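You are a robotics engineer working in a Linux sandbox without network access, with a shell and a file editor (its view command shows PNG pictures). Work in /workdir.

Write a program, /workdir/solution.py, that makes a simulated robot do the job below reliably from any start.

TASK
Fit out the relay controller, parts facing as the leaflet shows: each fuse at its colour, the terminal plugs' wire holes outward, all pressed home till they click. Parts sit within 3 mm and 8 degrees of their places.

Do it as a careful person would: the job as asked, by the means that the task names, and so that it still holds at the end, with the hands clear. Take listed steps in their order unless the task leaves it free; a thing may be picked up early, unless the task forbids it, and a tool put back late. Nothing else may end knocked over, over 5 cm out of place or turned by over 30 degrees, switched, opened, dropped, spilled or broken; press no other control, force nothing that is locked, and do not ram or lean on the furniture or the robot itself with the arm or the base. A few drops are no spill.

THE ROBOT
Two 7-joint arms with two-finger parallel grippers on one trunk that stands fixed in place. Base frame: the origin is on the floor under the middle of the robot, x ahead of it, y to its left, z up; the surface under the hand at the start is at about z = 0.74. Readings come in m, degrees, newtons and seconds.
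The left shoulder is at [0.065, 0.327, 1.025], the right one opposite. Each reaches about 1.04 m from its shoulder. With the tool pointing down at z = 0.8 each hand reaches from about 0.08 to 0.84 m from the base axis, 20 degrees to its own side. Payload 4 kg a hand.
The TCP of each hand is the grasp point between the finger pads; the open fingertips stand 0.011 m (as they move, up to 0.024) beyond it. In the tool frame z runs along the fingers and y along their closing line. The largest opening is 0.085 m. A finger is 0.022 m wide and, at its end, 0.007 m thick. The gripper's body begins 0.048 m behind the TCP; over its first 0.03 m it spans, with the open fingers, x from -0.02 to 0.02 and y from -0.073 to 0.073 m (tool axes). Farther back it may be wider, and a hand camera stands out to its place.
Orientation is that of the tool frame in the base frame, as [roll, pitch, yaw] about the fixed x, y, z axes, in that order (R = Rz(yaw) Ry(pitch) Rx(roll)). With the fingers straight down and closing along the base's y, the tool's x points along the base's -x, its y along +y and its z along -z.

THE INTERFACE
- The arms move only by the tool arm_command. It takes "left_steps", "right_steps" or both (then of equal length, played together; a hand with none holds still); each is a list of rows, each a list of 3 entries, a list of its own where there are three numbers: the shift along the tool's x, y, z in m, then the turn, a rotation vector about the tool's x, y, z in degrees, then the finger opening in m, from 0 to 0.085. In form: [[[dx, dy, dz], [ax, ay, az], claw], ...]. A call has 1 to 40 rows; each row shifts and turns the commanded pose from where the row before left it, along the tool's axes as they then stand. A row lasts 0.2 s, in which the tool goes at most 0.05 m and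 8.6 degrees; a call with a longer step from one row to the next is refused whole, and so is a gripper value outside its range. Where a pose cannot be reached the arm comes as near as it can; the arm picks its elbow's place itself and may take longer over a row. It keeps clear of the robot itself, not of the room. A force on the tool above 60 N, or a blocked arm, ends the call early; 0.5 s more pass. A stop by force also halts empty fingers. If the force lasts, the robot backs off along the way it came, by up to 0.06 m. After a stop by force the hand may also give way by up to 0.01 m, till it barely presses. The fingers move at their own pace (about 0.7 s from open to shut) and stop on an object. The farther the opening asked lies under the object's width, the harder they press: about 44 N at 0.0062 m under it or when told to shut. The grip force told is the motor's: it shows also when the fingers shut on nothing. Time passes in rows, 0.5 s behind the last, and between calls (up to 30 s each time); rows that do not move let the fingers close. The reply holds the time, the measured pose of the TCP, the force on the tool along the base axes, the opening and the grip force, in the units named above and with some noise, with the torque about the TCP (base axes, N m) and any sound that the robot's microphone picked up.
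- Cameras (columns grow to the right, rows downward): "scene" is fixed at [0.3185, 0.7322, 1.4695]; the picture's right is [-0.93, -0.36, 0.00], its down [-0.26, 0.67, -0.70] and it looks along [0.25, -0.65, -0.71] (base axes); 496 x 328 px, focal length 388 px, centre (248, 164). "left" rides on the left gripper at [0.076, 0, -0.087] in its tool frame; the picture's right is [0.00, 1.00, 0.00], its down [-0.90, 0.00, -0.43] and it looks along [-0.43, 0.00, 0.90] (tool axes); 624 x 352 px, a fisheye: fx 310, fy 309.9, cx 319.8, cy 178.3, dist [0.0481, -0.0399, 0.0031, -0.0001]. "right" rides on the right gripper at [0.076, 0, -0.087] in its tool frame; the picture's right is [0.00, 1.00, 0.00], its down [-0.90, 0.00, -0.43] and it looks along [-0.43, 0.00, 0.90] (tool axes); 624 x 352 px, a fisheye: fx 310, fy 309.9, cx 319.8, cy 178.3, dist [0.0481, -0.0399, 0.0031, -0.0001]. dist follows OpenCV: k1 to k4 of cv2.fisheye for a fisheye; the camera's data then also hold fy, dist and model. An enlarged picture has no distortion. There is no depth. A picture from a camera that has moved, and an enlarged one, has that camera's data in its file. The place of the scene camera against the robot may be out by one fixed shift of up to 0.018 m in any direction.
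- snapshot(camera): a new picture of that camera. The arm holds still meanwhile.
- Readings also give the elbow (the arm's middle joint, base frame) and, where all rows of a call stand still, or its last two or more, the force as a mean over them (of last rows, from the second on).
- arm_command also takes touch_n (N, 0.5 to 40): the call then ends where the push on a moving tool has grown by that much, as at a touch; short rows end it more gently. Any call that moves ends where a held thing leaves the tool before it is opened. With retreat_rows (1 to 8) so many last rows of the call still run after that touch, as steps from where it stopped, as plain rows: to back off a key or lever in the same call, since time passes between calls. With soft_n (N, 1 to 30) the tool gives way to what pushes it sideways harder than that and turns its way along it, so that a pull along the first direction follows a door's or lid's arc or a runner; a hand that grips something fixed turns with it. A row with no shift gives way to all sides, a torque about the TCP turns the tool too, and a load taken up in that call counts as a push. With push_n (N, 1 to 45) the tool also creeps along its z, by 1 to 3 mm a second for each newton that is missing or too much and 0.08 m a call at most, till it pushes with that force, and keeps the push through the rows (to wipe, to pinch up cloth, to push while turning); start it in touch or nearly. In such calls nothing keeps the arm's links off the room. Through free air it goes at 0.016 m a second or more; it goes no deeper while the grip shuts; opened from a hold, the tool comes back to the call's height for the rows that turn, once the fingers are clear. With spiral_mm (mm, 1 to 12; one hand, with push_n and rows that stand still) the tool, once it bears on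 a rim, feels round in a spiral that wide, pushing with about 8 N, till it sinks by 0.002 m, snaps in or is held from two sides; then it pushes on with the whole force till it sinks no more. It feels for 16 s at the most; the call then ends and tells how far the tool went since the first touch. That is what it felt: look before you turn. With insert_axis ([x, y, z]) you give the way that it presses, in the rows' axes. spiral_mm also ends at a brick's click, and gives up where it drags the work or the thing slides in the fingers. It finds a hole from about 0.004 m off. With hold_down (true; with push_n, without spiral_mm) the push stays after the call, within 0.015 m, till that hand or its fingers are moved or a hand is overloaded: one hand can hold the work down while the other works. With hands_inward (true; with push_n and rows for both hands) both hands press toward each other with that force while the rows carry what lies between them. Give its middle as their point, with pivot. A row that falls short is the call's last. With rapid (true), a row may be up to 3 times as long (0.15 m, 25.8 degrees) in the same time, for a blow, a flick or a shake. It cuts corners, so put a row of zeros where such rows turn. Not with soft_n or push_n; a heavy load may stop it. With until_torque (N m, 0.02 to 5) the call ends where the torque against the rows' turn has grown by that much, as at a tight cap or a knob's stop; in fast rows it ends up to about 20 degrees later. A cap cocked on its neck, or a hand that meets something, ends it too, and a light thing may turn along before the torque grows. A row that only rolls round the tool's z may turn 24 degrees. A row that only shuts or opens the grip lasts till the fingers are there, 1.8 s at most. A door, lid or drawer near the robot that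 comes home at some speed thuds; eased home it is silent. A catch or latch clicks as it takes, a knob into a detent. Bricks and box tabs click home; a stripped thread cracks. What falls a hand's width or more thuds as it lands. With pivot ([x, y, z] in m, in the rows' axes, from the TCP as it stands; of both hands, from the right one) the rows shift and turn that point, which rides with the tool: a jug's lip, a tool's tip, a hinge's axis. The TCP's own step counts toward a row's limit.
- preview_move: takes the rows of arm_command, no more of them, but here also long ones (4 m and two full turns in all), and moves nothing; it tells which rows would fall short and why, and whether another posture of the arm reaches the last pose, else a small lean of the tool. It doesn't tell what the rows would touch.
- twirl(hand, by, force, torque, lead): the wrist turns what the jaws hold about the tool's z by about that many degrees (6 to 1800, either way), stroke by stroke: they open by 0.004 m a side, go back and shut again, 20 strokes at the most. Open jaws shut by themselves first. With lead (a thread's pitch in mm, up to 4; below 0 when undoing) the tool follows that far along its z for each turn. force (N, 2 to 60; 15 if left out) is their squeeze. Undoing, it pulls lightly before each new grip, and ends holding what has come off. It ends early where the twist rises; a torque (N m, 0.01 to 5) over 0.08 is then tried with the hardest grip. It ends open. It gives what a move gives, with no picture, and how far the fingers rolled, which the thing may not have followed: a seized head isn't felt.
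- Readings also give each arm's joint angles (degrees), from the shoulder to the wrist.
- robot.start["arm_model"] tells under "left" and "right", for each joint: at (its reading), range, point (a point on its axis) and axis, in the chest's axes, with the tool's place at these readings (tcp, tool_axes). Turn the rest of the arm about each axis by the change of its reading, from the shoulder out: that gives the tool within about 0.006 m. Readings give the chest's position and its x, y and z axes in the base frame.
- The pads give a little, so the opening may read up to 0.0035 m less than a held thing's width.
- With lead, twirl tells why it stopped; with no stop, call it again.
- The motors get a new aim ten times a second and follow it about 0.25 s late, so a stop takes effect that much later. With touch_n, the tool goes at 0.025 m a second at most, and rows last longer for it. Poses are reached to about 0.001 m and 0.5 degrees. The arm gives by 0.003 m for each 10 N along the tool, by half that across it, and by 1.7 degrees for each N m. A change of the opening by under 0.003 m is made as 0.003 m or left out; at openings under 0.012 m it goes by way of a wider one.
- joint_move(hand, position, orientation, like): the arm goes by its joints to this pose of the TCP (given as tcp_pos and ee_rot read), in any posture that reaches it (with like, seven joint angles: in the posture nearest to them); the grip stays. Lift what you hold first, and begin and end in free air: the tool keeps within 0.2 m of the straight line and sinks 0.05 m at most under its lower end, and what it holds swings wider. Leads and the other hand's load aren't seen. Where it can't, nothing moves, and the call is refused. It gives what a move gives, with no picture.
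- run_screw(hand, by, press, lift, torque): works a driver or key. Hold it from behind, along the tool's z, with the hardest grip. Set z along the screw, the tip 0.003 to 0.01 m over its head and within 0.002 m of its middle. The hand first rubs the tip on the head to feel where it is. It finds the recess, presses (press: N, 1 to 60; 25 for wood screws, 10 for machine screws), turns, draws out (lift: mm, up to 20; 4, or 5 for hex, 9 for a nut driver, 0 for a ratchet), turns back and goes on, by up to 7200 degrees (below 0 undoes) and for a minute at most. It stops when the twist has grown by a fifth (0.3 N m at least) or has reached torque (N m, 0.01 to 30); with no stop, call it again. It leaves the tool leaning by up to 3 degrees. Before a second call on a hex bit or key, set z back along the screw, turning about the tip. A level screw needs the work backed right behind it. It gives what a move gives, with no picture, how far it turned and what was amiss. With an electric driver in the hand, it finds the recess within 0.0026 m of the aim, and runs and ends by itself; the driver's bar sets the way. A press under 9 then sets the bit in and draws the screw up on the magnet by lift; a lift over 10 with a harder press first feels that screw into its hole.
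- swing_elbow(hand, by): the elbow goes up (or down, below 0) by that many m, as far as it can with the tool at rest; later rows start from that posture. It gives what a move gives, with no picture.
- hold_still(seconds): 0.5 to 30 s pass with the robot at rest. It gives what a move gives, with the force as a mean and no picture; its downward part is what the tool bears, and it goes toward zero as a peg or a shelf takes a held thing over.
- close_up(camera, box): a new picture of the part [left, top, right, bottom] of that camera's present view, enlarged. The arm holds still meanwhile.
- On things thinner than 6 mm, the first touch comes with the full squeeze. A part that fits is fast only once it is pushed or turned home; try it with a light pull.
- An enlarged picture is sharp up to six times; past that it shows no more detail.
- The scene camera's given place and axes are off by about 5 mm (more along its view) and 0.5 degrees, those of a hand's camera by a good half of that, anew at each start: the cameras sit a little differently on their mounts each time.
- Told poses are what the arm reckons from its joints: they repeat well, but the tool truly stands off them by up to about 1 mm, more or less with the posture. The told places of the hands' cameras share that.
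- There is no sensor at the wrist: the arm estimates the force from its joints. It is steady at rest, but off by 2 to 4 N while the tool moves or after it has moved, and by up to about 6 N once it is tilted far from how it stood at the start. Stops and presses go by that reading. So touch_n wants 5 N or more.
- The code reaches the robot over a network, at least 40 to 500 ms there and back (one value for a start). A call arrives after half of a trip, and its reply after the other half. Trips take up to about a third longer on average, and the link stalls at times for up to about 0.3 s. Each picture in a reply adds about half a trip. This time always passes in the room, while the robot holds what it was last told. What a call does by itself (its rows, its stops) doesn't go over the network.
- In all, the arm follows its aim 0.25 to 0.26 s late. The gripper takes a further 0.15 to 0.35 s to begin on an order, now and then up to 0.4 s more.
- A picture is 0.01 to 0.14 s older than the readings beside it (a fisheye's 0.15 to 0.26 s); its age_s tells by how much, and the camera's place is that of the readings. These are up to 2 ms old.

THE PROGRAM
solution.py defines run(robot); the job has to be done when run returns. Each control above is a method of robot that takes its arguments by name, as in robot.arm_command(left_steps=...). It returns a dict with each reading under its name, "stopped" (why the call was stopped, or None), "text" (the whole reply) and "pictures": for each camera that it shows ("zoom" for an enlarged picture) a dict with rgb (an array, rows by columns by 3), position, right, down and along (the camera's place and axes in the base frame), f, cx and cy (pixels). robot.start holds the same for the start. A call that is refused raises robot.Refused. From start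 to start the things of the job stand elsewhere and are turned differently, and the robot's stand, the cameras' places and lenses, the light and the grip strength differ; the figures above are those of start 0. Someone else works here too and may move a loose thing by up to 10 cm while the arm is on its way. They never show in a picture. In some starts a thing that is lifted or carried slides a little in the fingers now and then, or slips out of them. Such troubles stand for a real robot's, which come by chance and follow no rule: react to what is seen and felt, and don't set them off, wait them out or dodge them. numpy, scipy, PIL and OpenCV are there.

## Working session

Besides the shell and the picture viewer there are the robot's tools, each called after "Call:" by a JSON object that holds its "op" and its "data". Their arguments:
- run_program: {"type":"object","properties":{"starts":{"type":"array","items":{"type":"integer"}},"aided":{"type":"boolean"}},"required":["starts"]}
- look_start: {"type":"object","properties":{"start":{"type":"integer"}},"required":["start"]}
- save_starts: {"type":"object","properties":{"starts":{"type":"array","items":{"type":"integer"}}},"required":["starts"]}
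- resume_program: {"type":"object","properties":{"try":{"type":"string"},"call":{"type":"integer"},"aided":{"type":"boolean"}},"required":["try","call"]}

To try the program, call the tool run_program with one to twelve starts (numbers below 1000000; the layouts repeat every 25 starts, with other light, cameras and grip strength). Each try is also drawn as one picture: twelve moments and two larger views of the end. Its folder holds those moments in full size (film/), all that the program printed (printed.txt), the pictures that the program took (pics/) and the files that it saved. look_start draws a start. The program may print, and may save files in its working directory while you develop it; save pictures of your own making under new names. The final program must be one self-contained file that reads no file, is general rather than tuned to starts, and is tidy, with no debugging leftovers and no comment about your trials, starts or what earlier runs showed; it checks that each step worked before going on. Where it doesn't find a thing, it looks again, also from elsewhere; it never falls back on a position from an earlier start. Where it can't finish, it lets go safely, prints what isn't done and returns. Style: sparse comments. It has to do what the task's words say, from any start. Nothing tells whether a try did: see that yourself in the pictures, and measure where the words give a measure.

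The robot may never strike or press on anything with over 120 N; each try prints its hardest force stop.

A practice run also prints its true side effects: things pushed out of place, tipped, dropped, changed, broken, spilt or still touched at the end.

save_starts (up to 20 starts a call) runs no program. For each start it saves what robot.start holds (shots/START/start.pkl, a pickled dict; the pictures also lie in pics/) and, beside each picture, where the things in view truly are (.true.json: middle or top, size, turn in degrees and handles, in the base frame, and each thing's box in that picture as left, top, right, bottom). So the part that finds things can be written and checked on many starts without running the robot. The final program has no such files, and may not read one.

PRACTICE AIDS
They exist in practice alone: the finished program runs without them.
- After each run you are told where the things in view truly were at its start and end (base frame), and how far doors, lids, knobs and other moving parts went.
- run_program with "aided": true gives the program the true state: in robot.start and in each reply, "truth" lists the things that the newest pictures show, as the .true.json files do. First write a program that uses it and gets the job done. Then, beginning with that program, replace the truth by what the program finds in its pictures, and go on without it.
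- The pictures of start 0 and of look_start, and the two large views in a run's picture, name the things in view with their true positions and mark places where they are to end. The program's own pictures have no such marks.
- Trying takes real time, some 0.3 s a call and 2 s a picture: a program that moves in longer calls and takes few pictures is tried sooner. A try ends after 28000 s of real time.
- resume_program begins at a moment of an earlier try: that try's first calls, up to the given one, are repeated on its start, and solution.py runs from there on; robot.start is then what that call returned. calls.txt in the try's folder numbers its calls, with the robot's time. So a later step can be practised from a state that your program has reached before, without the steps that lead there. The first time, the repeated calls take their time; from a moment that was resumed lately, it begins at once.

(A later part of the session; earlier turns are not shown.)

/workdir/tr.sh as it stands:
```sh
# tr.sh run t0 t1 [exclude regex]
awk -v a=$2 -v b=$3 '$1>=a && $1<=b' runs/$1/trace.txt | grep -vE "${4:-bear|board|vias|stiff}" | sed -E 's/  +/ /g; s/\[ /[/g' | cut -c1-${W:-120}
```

```bash
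cd /workdir && cat src/e_pictures.py && cat src/d_things.py && cat t52.py && cat t50.py
```

```text
# ---------------------------------------------------------------- pictures

def sample(image, uv, how=cv2.INTER_LINEAR):
    flat = np.asarray(uv, np.float32).reshape(-1, 2)
    padded = np.zeros((-(-len(flat) // 512) * 512 or 512, 2), np.float32)
    padded[:len(flat)] = flat
    out = cv2.remap(image, padded.reshape(-1, 512, 2), None, how, borderMode=cv2.BORDER_REPLICATE)
    return out.reshape(len(padded), -1)[:len(flat)].reshape(np.shape(uv)[:-1] + image.shape[2:])


def camera_pose(picture):
    R = np.stack([picture["right"], picture["down"], picture["along"]], 1)
    return pose(Rotation.from_matrix(R).as_matrix(), picture["position"])


LEVELS = np.linspace(np.log(12), np.log(267), 48)


@cache
def likelihoods():
    """For each colour, in steps of its logarithm, how likely each stuff is to show it."""
    def split(tone):
        return tone - tone.mean(-1, keepdims=True), tone.mean(-1)
    tint, light = split(grid(LEVELS, LEVELS, LEVELS).reshape(-1, 3).astype(np.float32))
    table = np.zeros((len(light), len(STUFFS)), np.float32)
    for k, (colour, spread, gloss) in enumerate(PALETTE.values()):
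        for shade, share in ((1, 0.8), (0.5, 0.2)):
            for white, weight in ((0, 1), (20, gloss + 0.1), (50, gloss), (100, gloss / 2), (220, gloss / 4)):
                centre, bright = split(np.log(np.minimum(vec(*colour) * shade + white, 255) + 12))
                strength = np.linalg.norm(centre)
                along = (tint - centre) @ unit(centre)
                wide, narrow = 0.045 + 0.16 * strength, 0.045 + 0.06 * strength
                off = ((tint - centre) ** 2).sum(1) - along ** 2
                far = (along / wide) ** 2 + off / narrow ** 2 + ((light - bright) / spread) ** 2
                table[:, k] += share * weight / (wide * narrow * spread) * (1 + far / 8) ** -6
        table[:, k] /= table[:, k].sum()
    return np.log(table * len(light) + 0.3)


class View:
    """An enlarged picture of a hand's camera, with the fingers as screens in front of it."""

    def __init__(self, picture, shift, gain, tool, opening):
        self.f, self.centre = picture["f"], vec(picture["cx"], picture["cy"]) - 0.5
        self.size = vec(*picture["rgb"].shape[1::-1])
        self.T = camera_pose(picture) @ pose(p=shift)
        self.rgb = cv2.GaussianBlur(picture["rgb"], (0, 0), 0.7)
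        self.gain, self.tool, self.opening = gain, tool, opening
        self.screens = [(tool, finger_boxes(opening))]

    @property
    def eye(self):
        return self.T[:3, 3]

    def project(self, points):
        p = apply(inv(self.T), points)
        return self.centre + self.f * p[..., :2] / np.maximum(p[..., 2:], 0.01)

    def shows(self, uv, border=3):
        return ((uv >= border) & (uv <= self.size - 1 - border)).all(-1)

    def on_level(self, uv, z):
        m = (np.asarray(uv, float) - self.centre) / self.f
        d = np.concatenate([m, np.ones_like(m[..., :1])], -1) @ self.T[:3, :3].T
        return self.eye + d * (z - self.eye[2]) / np.minimum(d[..., 2:], -1e-3)

    def scale(self, point):
        """Pixels to a metre at that point."""
        return self.f / max(apply(inv(self.T), point)[2], 0.01)

    def tone(self, uv):
        return np.log(sample(self.rgb, uv).astype(np.float32) + 12)

    def stuffs(self, uv):
        """The log-likelihood of each stuff at these pixels."""
        rgb = sample(self.rgb, uv)
        tone = np.log(rgb * np.where(rgb.min(-1, keepdims=True) > 225, 1, self.gain) + 12)
        i = np.clip((tone - LEVELS[0]) / (LEVELS[1] - LEVELS[0]) + 0.5, 0, 47).astype(int)
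        return likelihoods()[i @ (48 * 48, 48, 1)]


class Edges:
    """The edges in one picture that lie near those of a posed shape."""

    def __init__(self, shape, T, view, reach, screens=(), most=500):
        p, d, crease = shape.outline(apply(inv(T), view.eye))
        uv = view.project(apply(T, p))
        i = np.flatnonzero(view.shows(uv))
        i = i[~hidden(apply(T, p[i]), view.eye, [*screens, *view.screens])]
        self.share = len(i) / max(len(p), 1)
        i = i[::1 + len(i) // most]
        self.view, self.points, uv = view, p[i], uv[i]
        along = unit(view.project(apply(T, p[i] + d[i] * 1e-4)) - uv)
        self.normal = along[:, ::-1] * vec(-1, 1)
        self.scale = view.scale(apply(T, p[i].mean(0) if len(i) else shape.middle))
        pixels = max(2.0, reach * self.scale)
        pitch = max(0.7, pixels / 12)
        t = np.arange(-np.ceil(pixels / pitch) - 3, np.ceil(pixels / pitch) + 4) * pitch
        spread = vec(-1, 0, 1) * max(1.2, 0.35 * MM * self.scale)
        taps = uv[:, None, None] + t[:, None, None] * self.normal[:, None, None] + spread[:, None] * along[:, None, None]
        change = ndimage.gaussian_filter1d(view.tone(taps).mean(2), max(0.8, 0.08 * MM * self.scale / pitch), 1, 1)
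        force = np.linalg.norm(change - 0.6 * change.mean(2, keepdims=True), axis=2)[:, 2:-2]
        force, t = force * max(2.0, 0.3 * MM * self.scale / pitch), t[2:-2]
        peak = (force[:, 1:-1] >= force[:, :-2]) & (force[:, 1:-1] > force[:, 2:])
        merit = peak * np.tanh(force[:, 1:-1] / 0.25) * np.exp(-(t[1:-1] / pixels) ** 2)
        k, rows = merit.argmax(1) + 1, np.arange(len(i))
        a, b, c = force[rows, k - 1], force[rows, k], force[rows, k + 1]
        offset = t[k] + pitch * np.clip((a - c) / (2 * np.minimum(a - 2 * b + c, -1e-9)), -1, 1)
        self.found, self.miss = uv + offset[:, None] * self.normal, offset / self.scale
        self.trust = np.where(crease[i], 0.5, 1.0)
        self.weight = self.trust * peak[rows, k - 1] * np.clip((b - 0.012) / 0.06, 0, 1)

    def errors(self, T):
        return ((self.view.project(apply(T, self.points)) - self.found) * self.normal).sum(1) / self.scale

    def match(self):
        """The share of the shape's edges that the picture shows in their places."""
        within = max(0.35 * MM, 1.1 / self.scale)
        return (self.weight * np.exp(-(self.miss / within) ** 2)).sum() / (self.trust.sum() + 3)


def refine(shape, T, views, prior, reaches, screens=()):
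    """Lays the shape's edges on the pictures'; prior(T) gives a function that tells misfits in units of their spread."""
    for reach in reaches:
        edges = [Edges(shape, T, view, reach * MM, screens) for view in views]
        weights, misfits = np.concatenate([e.weight for e in edges]), prior(T)
        width = 0.45 * max(reach * MM, 1.5 / min(e.scale for e in edges))

        def moved(x):
            turn = from_rotvec(x[3:])
            return T @ pose(turn, x[:3] + shape.middle - turn @ shape.middle)

        def residuals(x):
            return np.concatenate([*(e.errors(moved(x)) / width for e in edges), misfits(moved(x)), x[:3] / 0.004, x[3:] / 0.15])
        x = np.zeros(6)
        first = residuals(x)
        J = np.stack([(residuals(1e-5 * e) - first) / 1e-5 for e in np.eye(6)], 1)
        for _ in range(3):
            r = first + J @ x
            w = np.ones(len(r))
            w[:len(weights)] = weights / (1 + r[:len(weights)] ** 2) ** 2
            x = x - np.linalg.solve((J.T * w) @ J, (J.T * w) @ r)
        T = moved(x)
    return T


def level_at(z, spread):
    """The prior of a thing that stands level with its origin at that height."""
    return lambda _: lambda T: np.r_[T[2, :2] / 1e-4, (T[2, 3] - z) / spread]


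# ---------------------------------------------------------------- the parts and the furniture

class Kind:
    """A sort of part; its origin is where it rests on its socket, z up.

    A slim one does not stand by itself and is held firmly only by its faces; a keyed one tells its way round by a long side.
    """

    def __init__(self, blocks, turns=(0,), spacing=0.7, slim=False, keyed=False, handles=()):
        self.shape, self.turns = Shape(blocks, spacing), [pose(rot(EZ, a)) for a in turns]
        self.slim, self.keyed, self.handles = slim, keyed, handles
        self.closings = [*(rot(EZ, a)[:, 0] for a in range(0, 180, 30 if self.shape.round[0] else 90)), EZ]
        self.stuffs = np.unique(self.shape.stuffs)
        self.telling = [self.shape.stuffs[0], *(k for k in self.stuffs if STUFFS[k] == "olive")]
        self.cell = self.shape.reach / 9
        self.entry = -self.shape.lo[2] or 10.5 * MM

    @cached_property
    def hull(self):
        points = self.shape.skin(2.5 * MM)[0]
        return points[ConvexHull(points).vertices]

    @cached_property
    def rests(self):
        """The part's directions that can point up while it lies still."""
        boxes = self.shape.boxes
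        centre = np.average(boxes.mean(1), 0, np.prod(boxes[:, 1] - boxes[:, 0], 1))
        ups = [EZ]
        for up in -ConvexHull(self.hull).equations[:, :3]:
            heights = self.hull @ up
            feet = ((self.hull - centre) @ toward(EZ, up))[heights < heights.min() + 0.2 * MM, :2]
            stands = ConvexHull(feet, qhull_options="QJ").equations[:, 2].max() < -0.3 * MM
            if stands and (np.array(ups) @ up).max() < 0.999:
                ups.append(up)
        return np.array(ups)

    @cached_property
    def templates(self):
        """Lines of sight all round, and for each the share of every stuff in a grid of cells."""
        k = np.arange(240) + 0.5
        z, a = 1 - k / 120, k * 2.39996
        sights = np.stack([np.sqrt(1 - z * z) * np.cos(a), np.sqrt(1 - z * z) * np.sin(a), z], 1)
        frames = np.array([toward(EZ, s) for s in sights])
        steps = (np.arange(38) - 18.5) * self.cell / 2
        rays = grid(steps, steps, [-0.1]).reshape(-1, 3)
        met = np.array([self.shape.cast(self.shape.middle + rays @ F.T, np.tile(F[:, 2], (len(rays), 1)))[1] for F in frames])
        shares = (met.reshape(-1, 19, 2, 19, 2, 1) == self.stuffs).mean((2, 4), dtype=np.float32)
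        return frames, shares.reshape(len(frames), -1)

    @cached_property
    def area(self):
        return self.templates[1].sum(1).mean() * self.cell ** 2

    def unrest(self, T):
        """How unlikely the part is to lie that way on a bare table: high, or on its head."""
        def height(up):
            return self.shape.middle @ up - (self.hull @ up).min()
        return 15 * (height(T[2, :3]) - min(map(height, self.rests))) + 0.08 * (T[2, 2] < -0.5)

    def apart(self, A, B):
        """Distance and angle between two poses, alike turns of the part not counted."""
        return (np.linalg.norm(apply(A, self.shape.middle) - apply(B, self.shape.middle)),
                min(gap(A @ S, B)[1] for S in self.turns))


def module(colour, size, *blocks):
    return Kind([block(colour, size, (0, 1.6), bevel=0.2), block("black", (20, 8), (-9, 0)), *blocks],
                handles=[2 + i for i, (_, box, *_) in enumerate(blocks) if np.ptp(box[:, 2]) > 5 * MM])


FUSE_COLOURS = ("red", "blue", "yellow", "green")
PARTS = {f"{c} fuse": Kind([block(c, (18.4, 4.9), (0, 10.3), bevel=0.4), block(c, (19.1, 5.8), (10.3, 12.4), bevel=0.4),
                            *(block("metal", (5.3, 0.9), (-6.5, 0), (x, 0)) for x in (-4.7, 4.7))], (0, 180), 0.5, slim=True)
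         for c in FUSE_COLOURS}
PARTS["plug"] = Kind([block("green", (21.1, 12.5), (0, 14), bevel=0.5), block("green", (19, 7), (-8, 0), bevel=0.4),
                      *(block("metal", 3.6, (14,), (x, 0.4)) for x in (-7.5, -2.5, 2.5, 7.5)),
                      *(block("black", (3.6, 0), (2.6, 8.2), (x, -6.25)) for x in (-7.5, -2.5, 2.5, 7.5))], spacing=0.6, keyed=True)
PARTS["display module"] = module("blue", (48, 30), block("black", (44, 20), (1.6, 9.5), (0, -3), 0.3),
                                 block("olive", (39, 15), (9.5,), (0, -3)), block("metal", (22, 3), (1.6, 5.4), (0, 11), 0.3))
PARTS["control module"] = module("purple", (50, 28), block("metal", (20.2, 20.2), (1.6, 9.4), (-13, 0), 0.3),
                                 block("black", (14, 12), (1.6, 2.8), (12, 0)))
PARTS["radio module"] = module("red", (30, 28), block("metal", (18.2, 20.2), (1.6, 9.6), (-3, 0), 0.3),
                               block("orange", 5, (1.6, 20), (11, 9), 0.3))
PARTS["knob"] = Kind([block("metal", 19, (0, 11), bevel=0.2), block("metal", 18, (11, 15.7), bevel=1),
                      block("metal", 13, (15.7,)), block("black", 6.5, (0,))], range(0, 360, 15))
PARTS["relay"] = Kind([block("orange", (21, 27), (3, 31), bevel=1), block("black", (21, 26.7), (0, 3), bevel=0.3),
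                       *(block("brass", (4.9, 1.3), (-9, 0), (x, y)) for x in (-5.2, 5.2) for y in (-7, 7))], (0, 180))

# The board's origin is the middle of its top; its plugs' side is -y.
COLUMNS = (-98, -57, -16, 25)
MODULE_PLACES = {"display module": (86, 46), "control module": (86, -2), "radio module": (68, -50)}
BOARD_HEIGHT = 12.6 * MM


def places(colours):
    """Name and seat on the board of every part, in the leaflet's order."""
    return [*((f"{c} fuse", (x, -10, 8.5)) for c, x in zip(colours, COLUMNS)), *(("plug", (x, -54, 10)) for x in COLUMNS),
            *((name, (*at, 10)) for name, at in MODULE_PLACES.items()), ("knob", (108, -50, 9)),
            *(("relay", (x, 38, 11)) for x in COLUMNS)]


def board_shape(labels):
    return Shape([
        block("laminate", (249.6, 149.6), (-1.6, 0)), block("grey", (283, 160), (-12.6, -9.6)),
        *(block("black", (25, 31), (0, 11), (x, 38), 0.5) for x in COLUMNS),
        *(block("black", (24, 10), (0, 8.5), (x, -10), 0.5) for x in COLUMNS),
        *(block(colour, (22.4, 7.3), (0,), (x, -23)) for colour, x in zip(labels, COLUMNS)),
        *(block("green", (25.6, 13.5), (0, 10), (x, -54), 0.3) for x in COLUMNS),
        *(block("laminate", (20.7, 8.8), (10,), (x, -54)) for x in COLUMNS),
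        *(block("black", (26.4, 14.5), (0, 10), at, 0.3) for at in MODULE_PLACES.values()),
        block("metal", (13, 13), (0, 5.8), (108, -50)), block("metal", 6, (5.8, 19.5), (108, -50))],
        2, [seat for _, seat in places(labels)])


BOARD = board_shape(["paper"] * 4)
RACKS = [Shape([block("grey", (196, width), (0, height), bevel=0.3), *(block("black", pocket, (height,), (x, 0)) for x in row)],
               2, [(x, 0, height) for x in row])
         for width, height, pocket, row in (
             (29, 11.5, (15.8, 2), (-72, -24, 24, 72)), (33, 13, (20.8, 8.8), (-72, -24, 24, 72)),
             (42.5, 14.5, (17.2, 16), (-72, -24, 24, 72)), (48.6, 13.5, (21.7, 9.9), (-67, 6, 71)))]
LEAFLET = Shape([block("paper", (420, 297), (-2, 0), (0, 148.5))], 4)
LEAFLET_FOOT = Shape([block("paper", (420, 195), (0, 1), (0, 97.5))], 4)
LEAFLET_SLOPE = pose(rot(EX, 60))
exec(open('/workdir/dl.py').read())
ims=[]
for run,c,ts in (('047_start153',vec(0.538,-0.048,0.764),(830.6,844.6,856.6)),('047_start173',vec(0.54,-0.113,0.762),(952.4,956.7,1074.8,1079.3,1134.3))):
    done=set()
    for name,kw,o in readlog('runs/'+run,False):
        if not isinstance(o,dict): continue
        if 'left_tcp_pos' in o: last=o
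        if name=='close_up' and last['time'] in ts and last['time'] not in done:
            h=kw['camera']; p=o['pictures']['zoom']; p['rgb']=cv2.imread(p['file'])[:,:,::-1].copy(); v=View(p,np.zeros(3),np.ones(3),tcp(last,h),last[h+'_gripper_width'])
            if not v.shows(v.project(c),10): continue
            done.add(last['time']); im=crop(v,v.rgb,c,0.06,300); lin=(im/255.)**2.2
            E=lin[...,1]-(lin[...,0]+lin[...,2])/2; L=np.log(np.maximum(E,0.003)); 
            u=np.clip((L+6)*40,0,255).astype(np.uint8); ok=(im[...,1]>1.12*im[...,2])&(im[...,1]>1.12*im[...,0])
            sm=u[::5,::5].astype(float); sm[~ok[::5,::5]]=np.nan
            med=ndimage.generic_filter(sm,lambda a:np.nanmedian(a) if np.isfinite(a).any() else 0,21,mode='nearest'); med=cv2.resize(med,(300,300))
            r=(u-med)/40
            vis=np.dstack([np.clip(128+r*127,0,255),np.clip(128-np.abs(r)*100,0,255),np.clip(128-r*127,0,255)]).astype(np.uint8); vis[~ok]=0
            ims+=[im,vis]
sheet(ims,'v/a.png',4)
exec(open('/workdir/dl.py').read())
trace=lambda *a:None
run='046_start150'; L=readlog('runs/'+run,True); F=fits(run)
f=[f for f in F if f['what']=='locate' and f['t']>1124][0]; S=solids_of(f['things']); c=apply(f['new'],PARTS['radio module'].shape.middle); k=PARTS['radio module']
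ref={}
for g in F:
    if g['what']=='locate':
        r=g['views'][0]; h='left' if abs(np.array(r['args'][2])[1,3]-0)<9 and any(np.allclose(tcp(o,'left')[:3,3],r['args'][2][:3,3]) for n,kw,o in L if isinstance(o,dict) and 'left_tcp_pos' in o and abs(o['time']-g['t'])<12) else 'right'
        ref[h]=r['args'][:2]
ims=[]
for name,kw,o in L:
    if not isinstance(o,dict): continue
    if 'left_tcp_pos' in o: last=o
    if name=='close_up' and 941<last['time']<1124:
        h=kw['camera']; v=View(o['pictures']['zoom'],*ref[h],tcp(last,h),last[h+'_gripper_width'])
        if v.shows(v.project(c),10):
            s=Sight(v,S); C=list(candidates([s],['radio module']))
            sc=fit_part(k,[(0,f['new'],True)],[s])
            print(last['time'],h,v.project(c).round(),'cands',[(round(a,2),np.round(k.apart(T,f['new'])*vec(1000,1))) for a,n,T in C],'true',round(sc[0],2),'unrest',k.unrest(sc[1]),(k.rests@sc[1][2,:3]).max())
            ims.append(crop(v,v.rgb,c,0.035,300))
sheet(ims,'v/a.png',4)
```

```bash
cd /workdir && cat src/j_arm.py && cat src/a_head.py | sed -n 1,114p
```

```text
# ---------------------------------------------------------------- the arms

class Trouble(Exception):
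    """A step that did not work."""


class Refusal(Trouble):
    """The robot would not make a move."""


class Slipped(Trouble):
    """The part has left the fingers."""


class Resisted(Trouble):
    """A part would not come away, or would not go in."""


class BoardMoved(Trouble):
    """The board is not where it was seen."""


class Link:
    """The robot and its latest readings."""

    def __init__(self, robot):
        self.robot, self.readings, self.clicks = robot, robot.start, 0

    def __call__(self, control, **arguments):
        try:
            reply = getattr(self.robot, control)(**arguments)
        except self.robot.Refused as refusal:
            trace("REFUSED", control, refusal)  #DEV
            raise Refusal(f"{control} was refused: {refusal}") from None
        if "left_tcp_pos" in reply:
            self.readings = reply
        self.clicks += any(sound in str(reply.get("heard")) for sound in ("snap", "click"))
        if reply.get("heard"): trace("  heard", reply["heard"])  #DEV
        return reply


# Place in the tool's frame and radius of the balls that enclose the hand.
HAND_BALLS = MM * np.array([(0, 0, 25, 28), (0, 32, 0, 28), (0, -32, 0, 28), (0, 45, -55, 40), (0, -45, -55, 40),
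                            (70, 0, -107, 52), (0, 0, -120, 55), (0, 0, -185, 55), (0, 0, -250, 55)])
BALL_RADII = np.r_[HAND_BALLS[:, 3], np.full(6, 0.055)]
# For each newton of a straight push down the arm gives way upward and, by a share of that, away from its shoulder.
GIVE, SLANT = 0.57 * MM, 0.4


def hover(tool):
    return shifted(tool, 0.03 * EZ - 0.04 * tool[:3, 2])


class Arm:
    def __init__(self, link, side):
        self.link, self.side = link, side
        start, picture = link.readings, link.readings["pictures"][side]
        self.kin = Kinematics(start["arm_model"][side], pose(np.array(start["chest axes"]).T, start["chest position"]))
        self.mount = inv(self.pose) @ camera_pose(picture)
        self.matrix = np.array([[picture["f"], 0, picture["cx"]], [0, picture["fy"], picture["cy"]], [0, 0, 1]])
        self.distortion, self.frame = vec(*picture["dist"]), vec(*picture["rgb"].shape[1::-1])
        self.shift, self.gain = None, np.ones(3)
        self.aim, self.bearing, self.claw, self.held = self.pose, False, WIDEST, None
        self.rest = pose(downward(), (0.3, 0.47 * self.kin.side, 1.02))
        self.other, self.leaflet = None, None
        self.dice = np.random.default_rng(0)

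    @property
    def pose(self):
        turn, position = (self.link.readings[self.side + key] for key in ("_ee_rot", "_tcp_pos"))
        return pose(Rotation.from_euler("xyz", turn, degrees=True).as_matrix(), position)

    @property
    def joints(self):
        return vec(*self.link.readings[self.side + "_joint angles"])

    @property
    def opening(self):
        return self.link.readings[self.side + "_gripper_width"]

    @property
    def squeeze(self):
        return self.link.readings[self.side + "_finger_force"]

    def strain(self, T):
        return 0.4 * max(self.kin.cost(P) for P in (T, shifted(T, 0.09 * EZ), shifted(hover(T), 0.03 * EZ)))

    def call(self, control, **arguments):
        """Tells whether the call was stopped."""
        stopped = self.link(control, **arguments).get("stopped")
        if self.held is not None and (self.opening < 2 * MM or self.squeeze < 1):
            self.held, self.bearing = None, False
            raise Slipped("the part left the fingers")
        return bool(stopped)

    def play(self, rows, **options):
        return self.call("arm_command", **{self.side + "_steps": [[*row, self.claw] for row in rows]}, **options)

    def grip(self, opening):
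        self.claw, self.held = float(min(opening, WIDEST)), None
        self.play([([0, 0, 0], [0, 0, 0])])

    def line(self, *poses, step=0.025, **options):
        """Goes straight through the poses; tells whether it came to the last one unstopped."""
        rows, A = [], self.aim if self.bearing or close(self.aim, self.pose, 1.4 * MM, 1) else self.pose
        for B in poses:
            count = 1 + int(max(np.array(gap(A, B)) / (step, 7)))
            for i in range(count):
                D = inv(blend(A, B, i / count)) @ blend(A, B, (i + 1) / count)
                rows.append((D[:3, 3].tolist(), np.degrees(rotvec(D[:3, :3])).tolist()))
            A = B
        stopped = any(self.play(rows[i:i + 40], **options) for i in range(0, len(rows), 40))
        self.aim, self.bearing = self.pose if stopped else A, False
        return not stopped and close(self.pose, A, 4 * MM, 3)

    def slide(self, *poses, **options):
        if not self.line(*poses, **options):
            raise Trouble("the hand did not get there")

    def feel(self, T, force, near_enough, step=4 * MM):
        """Goes to the pose or till it touches; a touch far from the pose is tried again, as the reading is rough."""
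        self.line(T, step=step, touch_n=force)
        if gap(self.pose, T)[0] > near_enough:
            self.line(T, step=step, touch_n=force + 3)
        return gap(self.pose, T)[0] < near_enough

    def bear(self, force, touch):
        """Bears straight down with about that force where it touched; tells how far it has sunk since the touch."""
        way = (self.pose[2, 3] - touch[2, 3]) * EZ + force * GIVE * (SLANT * level(self.kin.shoulder - touch[:3, 3]) - EZ)
        self.line(shifted(touch, way), shifted(touch, way), step=2.5 * MM)
        self.bearing = True
        trace("   bear", force, (self.pose[:3, 3] - touch[:3, 3]) / MM, vec(*self.link.readings[self.side + "_force"]))  #DEV
        return touch[2, 3] - self.pose[2, 3]

    def touch_down(self, most):
        """Goes down till it bears lightly on something; gives the pose of that touch."""
        touch = self.pose
        self.line(shifted(touch, -most * EZ), step=1.5 * MM, touch_n=6)
        touch[2, 3] = self.pose[2, 3]
        touch[2, 3] -= self.bear(4, touch)
        return touch

    def relax(self):
        if self.bearing:
            self.line(self.pose, step=5 * MM)

    def balls(self, q):
        T, points, _ = self.kin.chain(q)
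        hand = HAND_BALLS[:, :3] @ T[:, :3, :3].swapaxes(1, 2) + T[:, None, :3, 3]
        fore = np.linspace(points[:, 5], points[:, 3], 5, axis=1)
        return np.hstack([hand, fore, (points[:, 3:4] + points[:, 1:2]) / 2])

    def clearances(self, postures):
        """For each posture, the room to spare over the work, to the back wall, the other arm, the leaflet and the trunk."""
        centres, theirs = self.balls(postures), self.other.balls(self.other.joints[None])[0]
        to_other = (np.linalg.norm(centres[:, :, None] - theirs, axis=3) - BALL_RADII).min(2) - 0.025
        to_leaflet = self.leaflet.query(centres, distance_upper_bound=0.1)[0] - 0.012 if self.leaflet else to_other
        rooms = centres[..., 2] - TABLE - 0.055, 1.02 - centres[..., 0], to_other, to_leaflet, self.kin.leeway(centres) + 0.055
        return (np.stack(rooms, 1) - BALL_RADII).min(2)

    def passable(self, stops):
        """Whether the joints can go from posture to posture on a tame path that is clear of the room."""
        legs = [np.linspace(a, b, 2 + int(np.abs(a - b).max() / 4)) for a, b in zip(stops, stops[1:])]
        for leg in legs:
            T, J = self.kin.jacobian(leg)
            path = T[:, :3, 3] - T[0, :3, 3]
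            along = np.clip(path @ unit(path[-1]), 0, np.linalg.norm(path[-1]))
            if np.linalg.norm(path - np.outer(along, unit(path[-1])), axis=1).max() > 0.18:
                return False
            if path[:, 2].min() < min(path[-1, 2], 0) - 0.04:
                return False
            mobility = np.linalg.svd(J, compute_uv=False)[:, -1]
            if self.held is not None and mobility.min() < min(0.04, 0.95 * mobility[[0, -1]].min()):
                return False
        rooms = self.clearances(np.vstack(legs))
        return (rooms.min(0) > np.minimum(rooms[[0, -1]].min(0), 0) - 4 * MM).all()

    def routes(self, start, goal):
        """Lists of postures between start and goal, the plainest first."""
        def moved(q, up, back):
            T = self.kin.chain(q)[0]
            return self.kin.refine(shifted(T, up * EZ + back * level(self.kin.shoulder - T[:3, 3])), q)
        yield []
        for up, back in ((0.07, 0.03), (0.14, 0.08), (0.1, 0.18), (0.25, 0.15)):
            yield [moved((start + goal) / 2, up, back)]
            yield [moved(start, up, back), moved(goal, up, back)]
            yield [moved(q, up, back) for q in np.linspace(start, goal, 4)]
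        ends = moved(start, 0.1, 0.06), moved(goal, 0.1, 0.06)
        for count, spread in ((1, 12), (2, 12), (1, 25), (2, 25), (3, 20)):
            for _ in range(50):
                vias = np.linspace(start, goal, count + 2)[1:-1] + self.dice.normal(0, spread, 7) * vec(1, 1, 1, 1, 2, 1, 1)
                if np.isfinite(self.kin.strain(vias)).all():
                    yield list(vias)
                    yield [ends[0], *vias, ends[1]]

    def go(self, T, then=()):
        """Goes through free air to that pose, in a posture from which the poses in 'then' can be followed."""
        goal = self.kin.solve(T, self.joints, then)
        if goal is None:
            raise Trouble("out of reach")
        refusals = 0
        for vias in self.routes(self.joints, goal):
            if any(q is None for q in vias) or not self.passable([self.joints, *vias, goal]):
                continue
            if vias: trace("  vias", len(vias))  #DEV
            try:
                stopped = any(self.jump(q) for q in vias) or self.jump(goal, T)
            except Refusal:
                refusals += 1
                if refusals < 4:
                    continue
                raise
            if stopped or not close(self.pose, T, 5 * MM, 3):
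                raise Trouble("the arm was held up")
            return
        raise Trouble("no free way")

    def jump(self, posture, T=None, halvings=2):
        """Moves the joints to that posture, by halves if the robot will not do it in one; tells whether it was stopped."""
        T = self.kin.chain(posture)[0] if T is None else T
        angles = Rotation.from_matrix(T[:3, :3]).as_euler("xyz", degrees=True)
        try:
            self.aim = T
            return self.call("joint_move", hand=self.side, position=T[:3, 3].tolist(), orientation=angles.tolist(),
                             like=posture.tolist())
        except Refusal:
            if not halvings:
                raise
        return self.jump((self.joints + posture) / 2, None, halvings - 1) or self.jump(posture, T, halvings - 1)

    def rise(self):
        """Lifts the hand clear of the work."""
        if (lack := TABLE + 0.125 - self.pose[2, 3]) > 0.01:
            self.line(shifted(self.pose, lack * EZ))

    def park(self):
        if gap(self.pose, self.rest)[0] > 0.02:
            self.rise()
            self.go(self.rest)

    def open_wide(self):
        if self.claw != WIDEST:
            self.grip(WIDEST)

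    def close_up(self, box, wait=True):
        if wait:
            self.call("hold_still", seconds=0.5)
        picture = self.link("close_up", camera=self.side, box=[int(b) for b in box])["pictures"]["zoom"]
        shift = np.zeros(3) if self.shift is None else self.shift
        # The camera's told place strays a little from the tool's, by which the moves are made.
        tool = pose(camera_pose(picture)[:3, :3] @ self.mount[:3, :3].T, self.pose[:3, 3])
        return View({**picture, "position": apply(tool, self.mount[:3, 3])}, shift, self.gain, tool, self.opening)

    def look(self, point, field):
        """An enlarged picture about that point, that wide."""
        p = apply(inv(self.pose @ self.mount), point)
        uv = cv2.fisheye.projectPoints(p.reshape(1, 1, 3), np.zeros(3), np.zeros(3), self.matrix, self.distortion)[0].ravel()
        half = int(np.clip(field / 2 / np.linalg.norm(p) * self.matrix[0, 0], 52, (self.frame[1] - 2) / 2))
        uv = np.clip(uv, half, self.frame - 1 - half)
        return self.close_up([*(uv - half), *(uv + half)])

    def tiles(self):
        """Two wide pictures of the table; the first ones also serve to set the camera's place and colours right."""
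        shots = []
        for opening in (0.04, WIDEST) if self.shift is None else ():
            self.grip(opening)
            shots.append(self.close_up([150, 130, 490, 351]))
        if shots:
            shift, contrast = camera_shift(shots)
            trace("camera", self.side, shift / MM, contrast)  #DEV
            self.shift = shift if contrast > 0.25 else None
        views = [self.close_up([120, 0, 350, 230], not shots), self.close_up([290, 0, 520, 230], False)]
        if shots:
            gain = PALETTE["mat"][0] / np.median(np.vstack([view.rgb[200::4, ::4].reshape(-1, 3) for view in views]), 0)
            self.gain[:] = gain / gain.mean()
        return views
"""Fits fuses, terminal plugs, modules, knob and relays to the relay controller."""
from collections import Counter, namedtuple
from contextlib import suppress
from functools import cache, cached_property
from itertools import islice, product

import cv2
import numpy as np
from scipy import ndimage
from scipy.optimize import linear_sum_assignment
from scipy.spatial import ConvexHull, KDTree
from scipy.spatial.transform import Rotation

MM = 0.001
HANDS = ("left", "right")
EX, EY, EZ = np.eye(3)
TABLE = 0.74

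# Each stuff's colour, how much its brightness varies and how glossy it is.
PALETTE = {
    "mat": ((130, 155, 168), 0.3, 0.0), "grey": ((140, 139, 135), 0.3, 0.0), "black": ((36, 36, 36), 0.5, 0.1),
    "paper": ((200, 192, 175), 0.2, 0.0), "metal": ((175, 175, 172), 0.5, 0.5), "laminate": ((32, 96, 50), 0.3, 0.4),
    "red": ((160, 42, 36), 0.45, 0.2), "blue": ((45, 78, 150), 0.5, 0.15), "yellow": ((205, 170, 35), 0.45, 0.2),
    "green": ((55, 150, 72), 0.35, 0.2), "orange": ((200, 102, 28), 0.35, 0.2), "purple": ((88, 42, 128), 0.35, 0.2),
    "olive": ((135, 150, 90), 0.3, 0.5), "brass": ((105, 88, 42), 0.45, 0.3),
}
STUFFS = list(PALETTE)


def vec(*v):
    return np.array(v, float)


def unit(v):
    return v / (np.linalg.norm(v, axis=-1, keepdims=True) + 1e-12)


def level(v):
    return unit(v * (EX + EY))


def rot(axis, degrees):
    x, y, z = unit(np.asarray(axis, float))
    k = np.array([[0, -z, y], [z, 0, -x], [-y, x, 0]])
    a = np.radians(degrees)[..., None, None]
    return np.eye(3) + np.sin(a) * k + (1 - np.cos(a)) * (k @ k)


def rotvec(R):
    return Rotation.from_matrix(R).as_rotvec()


def from_rotvec(v):
    return rot(v, np.degrees(np.linalg.norm(v)))


def angle(R):
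    return float(np.degrees(np.arccos(np.clip((np.trace(R) - 1) / 2, -1, 1))))


def wrap(degrees):
    return (degrees + 180) % 360 - 180


def heading(v):
    return float(np.degrees(np.arctan2(v[1], v[0])))


def pose(R=None, p=(0, 0, 0)):
    T = np.eye(4)
    if R is not None:
        T[:3, :3] = R
    T[:3, 3] = p
    return T


def inv(T):
    return pose(T[:3, :3].T, -T[:3, :3].T @ T[:3, 3])


def apply(T, points):
    return np.asarray(points) @ T[:3, :3].T + T[:3, 3]


def shifted(T, by):
    return pose(T[:3, :3], T[:3, 3] + by)


def gap(A, B):
    """Distance and angle between two poses."""
    return float(np.linalg.norm(A[:3, 3] - B[:3, 3])), angle(A[:3, :3].T @ B[:3, :3])


def close(A, B, distance, degrees):
    return bool(np.less(gap(A, B), (distance, degrees)).all())


def blend(A, B, share):
    turn = from_rotvec(share * rotvec(A[:3, :3].T @ B[:3, :3]))
    return pose(A[:3, :3] @ turn, A[:3, 3] + share * (B[:3, 3] - A[:3, 3]))


def toward(a, b):
    """The smallest turn that takes direction a to direction b."""
    axis = np.cross(a, b)
    if np.linalg.norm(axis) < 1e-6:
        axis = np.cross(a, np.eye(3)[np.abs(a).argmin()])
    return rot(axis, np.degrees(np.arccos(np.clip(unit(a) @ unit(b), -1, 1))))


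def downward(yaw=0.0, lean=0.0, roll=0.0):
    """Tool axes, fingers down; at yaw 0 the camera is on the robot's side and lean points the fingers ahead."""
    return rot(EZ, yaw) @ rot(EY, -lean) @ rot(EX, roll) @ np.diag([-1.0, 1.0, -1.0])
```

```bash
cd /workdir && cat dl.py | cut -c1-220 && cat rec.py | cut -c1-200 && cat hooks.py | cut -c1-200; W=135 bash tr.sh 047_start153 770 900 'bear|peck' | head -60
```

```text
import glob,pickle,sys,json,time,os
def source(*names):
    for f in names: exec(compile(open(f'/workdir/src/{f}.py').read(),f,'exec'),globals())
source(*sorted(os.path.basename(f)[:-3] for f in glob.glob('/workdir/src/*.py')))
np.set_printoptions(precision=2,suppress=True,linewidth=170)
def readlog(d,rgb=True):
    f=open(d+'/log.pkl','rb'); L=[]
    while True:
        try: L.append(pickle.load(f))
        except EOFError: break
    files=[x for x in sorted(glob.glob(d+'/pics/*.png'),key=lambda x:int(os.path.basename(x).split('_')[0])) if not os.path.basename(x).startswith('000')]
    k=0
    for i,(name,kw,o) in enumerate(L):
        if not isinstance(o,dict): continue
        for c,p in o['pictures'].items():
            if i==0: p['file']=f'{d}/pics/000_{c}.png'
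            else: p['file']=files[k] if k<len(files) else None; k+=1
            if rgb and p['file'] and os.path.exists(p['file']): p['rgb']=cv2.imread(p['file'])[:,:,::-1].copy()
    return L
def tcp(o,h): return pose(Rotation.from_euler('xyz',o[h+'_ee_rot'],degrees=True).as_matrix(),o[h+'_tcp_pos'])
def survey(s):
    L=readlog(glob.glob(f'/workdir/runs/01[12]_start{s}')[0]); own={'left':[],'right':[]}; tiles=[]; snaps=[]; last=None
    for name,kw,o in L:
        if not isinstance(o,dict): print('refused',s,name,o); continue
        if 'left_tcp_pos' in o: last=o
        if name in('close_up','snapshot'):
            p=list(o['pictures'].values())[0]; h=kw['camera']; p.update(hand=h,tool=tcp(last,h),w=last[h+'_gripper_width'])
            (snaps if name=='snapshot' else own[h] if kw['box'][1]==130 else tiles).append(p)
    truth=json.load(open(f'/workdir/shots/{s%25}/pics/000_scene.true.json'))['things']
    return dict(own=own,tiles=tiles,snaps=snaps,truth=truth,start=L[0][2])
def sheet(ims,out,cols=3,s=1.0):
    ims=[cv2.resize(i,None,fx=s,fy=s,interpolation=cv2.INTER_AREA) for i in ims]
    h=max(i.shape[0] for i in ims); w=max(i.shape[1] for i in ims)
    M=np.zeros((h*-(-len(ims)//cols),w*cols,3),np.uint8)
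    for k,i in enumerate(ims): M[k//cols*h:k//cols*h+i.shape[0],k%cols*w:k%cols*w+i.shape[1]]=i if i.ndim==3 else i[...,None]
    cv2.imwrite(out,M[:,:,::-1])
def label(im,t,at=(4,16),col=(255,255,0),s=0.55):
    im=np.ascontiguousarray(im); cv2.putText(im,str(t),(int(at[0]),int(at[1])),0,s,col,1,cv2.LINE_AA); return im
def views(s,D=None):
    D=D or survey(s); C=pickle.load(open('/workdir/calib.pkl','rb')); V=[]
    for p in D['tiles']:
        v=View(p,*C[s,p['hand']],p['tool'],p['w']); v.hand=p['hand']; V.append(v)
    return V,D
def draw(view,shape,T,screens=(),im=None,col=(255,0,255),r=12):
    im=view.rgb.copy() if im is None else im
    e=Edges(shape,T,view,0.0005,screens,most=3000); within=max(0.35*MM,1.1/e.scale)
    for u,w in zip(view.project(apply(T,e.points)),e.weight/e.trust*np.exp(-(e.miss/within)**2)):
        cv2.circle(im,tuple((u*16).round().astype(int)),r,col if w>0.4 else (255,255,0),-1,cv2.LINE_AA,4)
    return im
def crop(view,im,P,half,size=200):
    u=view.project(vec(*P)); k=size/(2*half*view.scale(vec(*P)))
    return cv2.warpAffine(im,np.array([[k,0,size/2-k*u[0]],[0,k,size/2-k*u[1]]]),(size,size),flags=cv2.INTER_LINEAR)
def furn(s):
    F={**pickle.load(open('/workdir/furn_a.pkl','rb')),**pickle.load(open('/workdir/furn_b.pkl','rb'))}
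    B,Lf,R=F[s]
    return [(B,BOARD),*((T,RACKS[k]) for T,k in R),(Lf@pose(p=-9*MM*EY)@LEAFLET_SLOPE,LEAFLET)]
def tname(n): return {'green terminal plug':'plug','white knob':'knob','orange relay':'relay'}.get(n, n if 'fuse' in n else n.split(' ',1)[1])
WANT=[n for n in PARTS for _ in range(4 if n in('plug','relay') else 1)]
def trace(*w): print('    ',*[np.round(x,2) if isinstance(x,(float,np.ndarray)) else x for x in w])
def fits(run):
    d=glob.glob('/workdir/runs/'+run)[0]; f=open(d+'/fits.pkl','rb'); F=[]
    files=[x for x in sorted(glob.glob(d+'/pics/*.png'),key=lambda x:int(os.path.basename(x).split('_')[0])) if not os.path.basename(x).startswith('000')]
    while True:
        try: F.append(pickle.load(f))
        except EOFError: return F
        F[-1]['run']=os.path.basename(d)
        for v in F[-1].get('views') or [F[-1]['view']]:
            if 'file' not in v['pic']: v['pic']['file']=files[v['pic']['k']]
def mkview(vd):
    p=dict(vd['pic']); p['rgb']=cv2.imread(p['file'])[:,:,::-1].copy()
    a=vd['args']; v=View(p,a[0],a[1],a[2],float(a[3])); v.truth=vd['truth']; return v
BRD=[BOARD]
def solids_of(things):
    return [(T, RACKS[n] if isinstance(n,int) else BRD[0] if n=='board' else LEAFLET if n=='leaflet' else PARTS[n].shape) for n,T in things]
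def tile(f,size=300,wide=1.5):
    v=mkview(f['view'] if 'view' in f else f['views'][0]); k=PARTS[f['name']]
    T=v.tool@(f['new'] if f['new'] is not None else f['held']) if f['what']=='held' else f['new']
    im=draw(v,k.shape,T,screens_of(near(solids_of(f['things']),T[:3,3],0.05)) if f['what']!='held' else (),r=9)
    if f['what']=='grasp':
        tool=T@f['tips']
        for s in (1,-1):
            P=apply(tool,np.array([(x,s*f['width']/2,z) for x,z in((-.011,-.02),(-.011,0),(.011,0),(.011,-.02))])); cv2.polylines(im,[v.project(P).round().astype(np.int32)],False,(0,255,255),1,cv2.LINE_AA)
    return label(crop(v,im,apply(T,k.shape.middle),k.shape.reach*wide,size),f"{f['run'][9:]} {f['what']} {f['t']:.0f}")
def setboard(run):
    s=int(run.split('start')[1])%25; s=s+25 if s<24 else s
    BRD[0]=board_shape(read_labels(views(s)[0],furn(s)[0][0]))


# DEV recorder
import pickle as _pickle
class _Rec:
    def __init__(s, robot):
        s._r = robot; s.start = robot.start; s.Refused = robot.Refused; s._f = open('log.pkl', 'wb'); s._n = 0; s._k = 0; s.truth = None
        s._put('start', {}, robot.start)
    def _put(s, name, k, o):
        if isinstance(o, dict):
            o = dict(o); o['pictures'] = {c: {a: b for a, b in p.items() if a != 'rgb'} for c, p in o.get('pictures', {}).items()}
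        _pickle.dump((name, k, o), s._f); s._f.flush()
    def __getattr__(s, name):
        def call(**k):
            s._n += 1
            try: o = getattr(s._r, name)(**k)
            except s.Refused as e:
                s._put(name, k, str(e)); raise
            for p in o.get('pictures', {}).values(): p['k'] = s._k; s._k += 1
            s.truth = o.get('truth') or getattr(s, '__dict__').get('truth')
            s._put(name, k, o); return o
        return call
_run = run
def run(robot):
    _hooks('fits.pkl'); _run(_Rec(robot))
def _hooks(path):
    import pickle
    f=open(path,'wb')
    def put(job,part,**k):
        k.update(name=part.name,t=job.link.readings['time'],things=[(t.name if t.name!='rack' else RACKS.index(t.shape),t.T) for t in job.things(part)]); pickle.dump(k,f); f.flush()
    vi=View.__init__
    def init(self,picture,*a):
        vi(self,picture,*a); self.rec=dict(pic={x:y for x,y in picture.items() if x!='rgb'},args=[np.copy(x) for x in a],truth=JOB.link.robot.truth); JOB.last=self
    View.__init__=init
    ch,lo,sh,gr=Job.check_hold,Job.locate,Job.shown_on_board,Job.grasp
    def check_hold(job,part,view,*a):
        held=job.arm.held
        try: return ch(job,part,view,*a)
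        finally: put(job,part,what='held',held=held,new=job.arm.held,view=view.rec)
    def locate(job,part,sights):
        T=part.T
        try: return lo(job,part,sights)
        finally: put(job,part,what='locate',T=T,new=part.T,placed=part.placed,views=[s.view.rec for s in sights])
    def shown(job,part,*a):
        try: return sh(job,part,*a)
        finally: put(job,part,what='shown',new=part.T,view=JOB.last.rec)
    def grasp(job,part,move):
        put(job,part,what='grasp',new=part.T,tips=move.tips,width=move.width,way=move.way,view=JOB.last.rec); return gr(job,part,move)
    Job.check_hold,Job.locate,Job.shown_on_board,Job.grasp=check_hold,locate,shown,grasp
 775.7 gripped 20.7 of 21.1 [-0.23 0.05 0.4 ] [-2.5 -1.9 2.5] 33.8
 778.6 vias 1
 787.5 (stiff fit 0.6 0.17 0.0 )
 787.5 held 1.23 [1.11 -0.07 2.88] 0.01 
 787.5 board 0.57 [0.31 1.46 0.03] 752.55 -90.22
 790.9 (stiff fit 1.2 0.08 0.01 )
 790.9 held 1.35 [-1.16 -0.01 1.66] 4.14 
 790.9 board 0.55 [-0.04 0.02 0.04] 752.59 -90.22
 811.4 PUSHED 0 7.9
 812.6 (stiff fit 0.6 0.4 0.02 )
 812.6 held 0.8 [1.32 0.09 2.11] 7.3 
 812.6 started -5.69 7.56
 817.7 plug press right lean 0 w 21 cost 2.2
 830.6 shown -0.17350279 0.26 0.88 
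 837.5 gripped 0.0 of 21.1 [0.33 -0.03 -0.56] [0.4 0. 1.2] 27.0
 838.8 TROUBLE Trouble the fingers did not close on the plug
 844.6 search []
 844.6 plug -> seat right [0.51 -0.05 0.77] tilt 0 lean 0>0 w 21 cost 1.8 
 856.6 locate 0.36 3.13 0.34 
 856.6 locate again 0.41 
 856.6 TROUBLE Trouble the plug is not where it was
 871.2 search ['plug']
 874.5 search ['plug']
 877.6 search ['plug']
 880.8 search ['plug']
```

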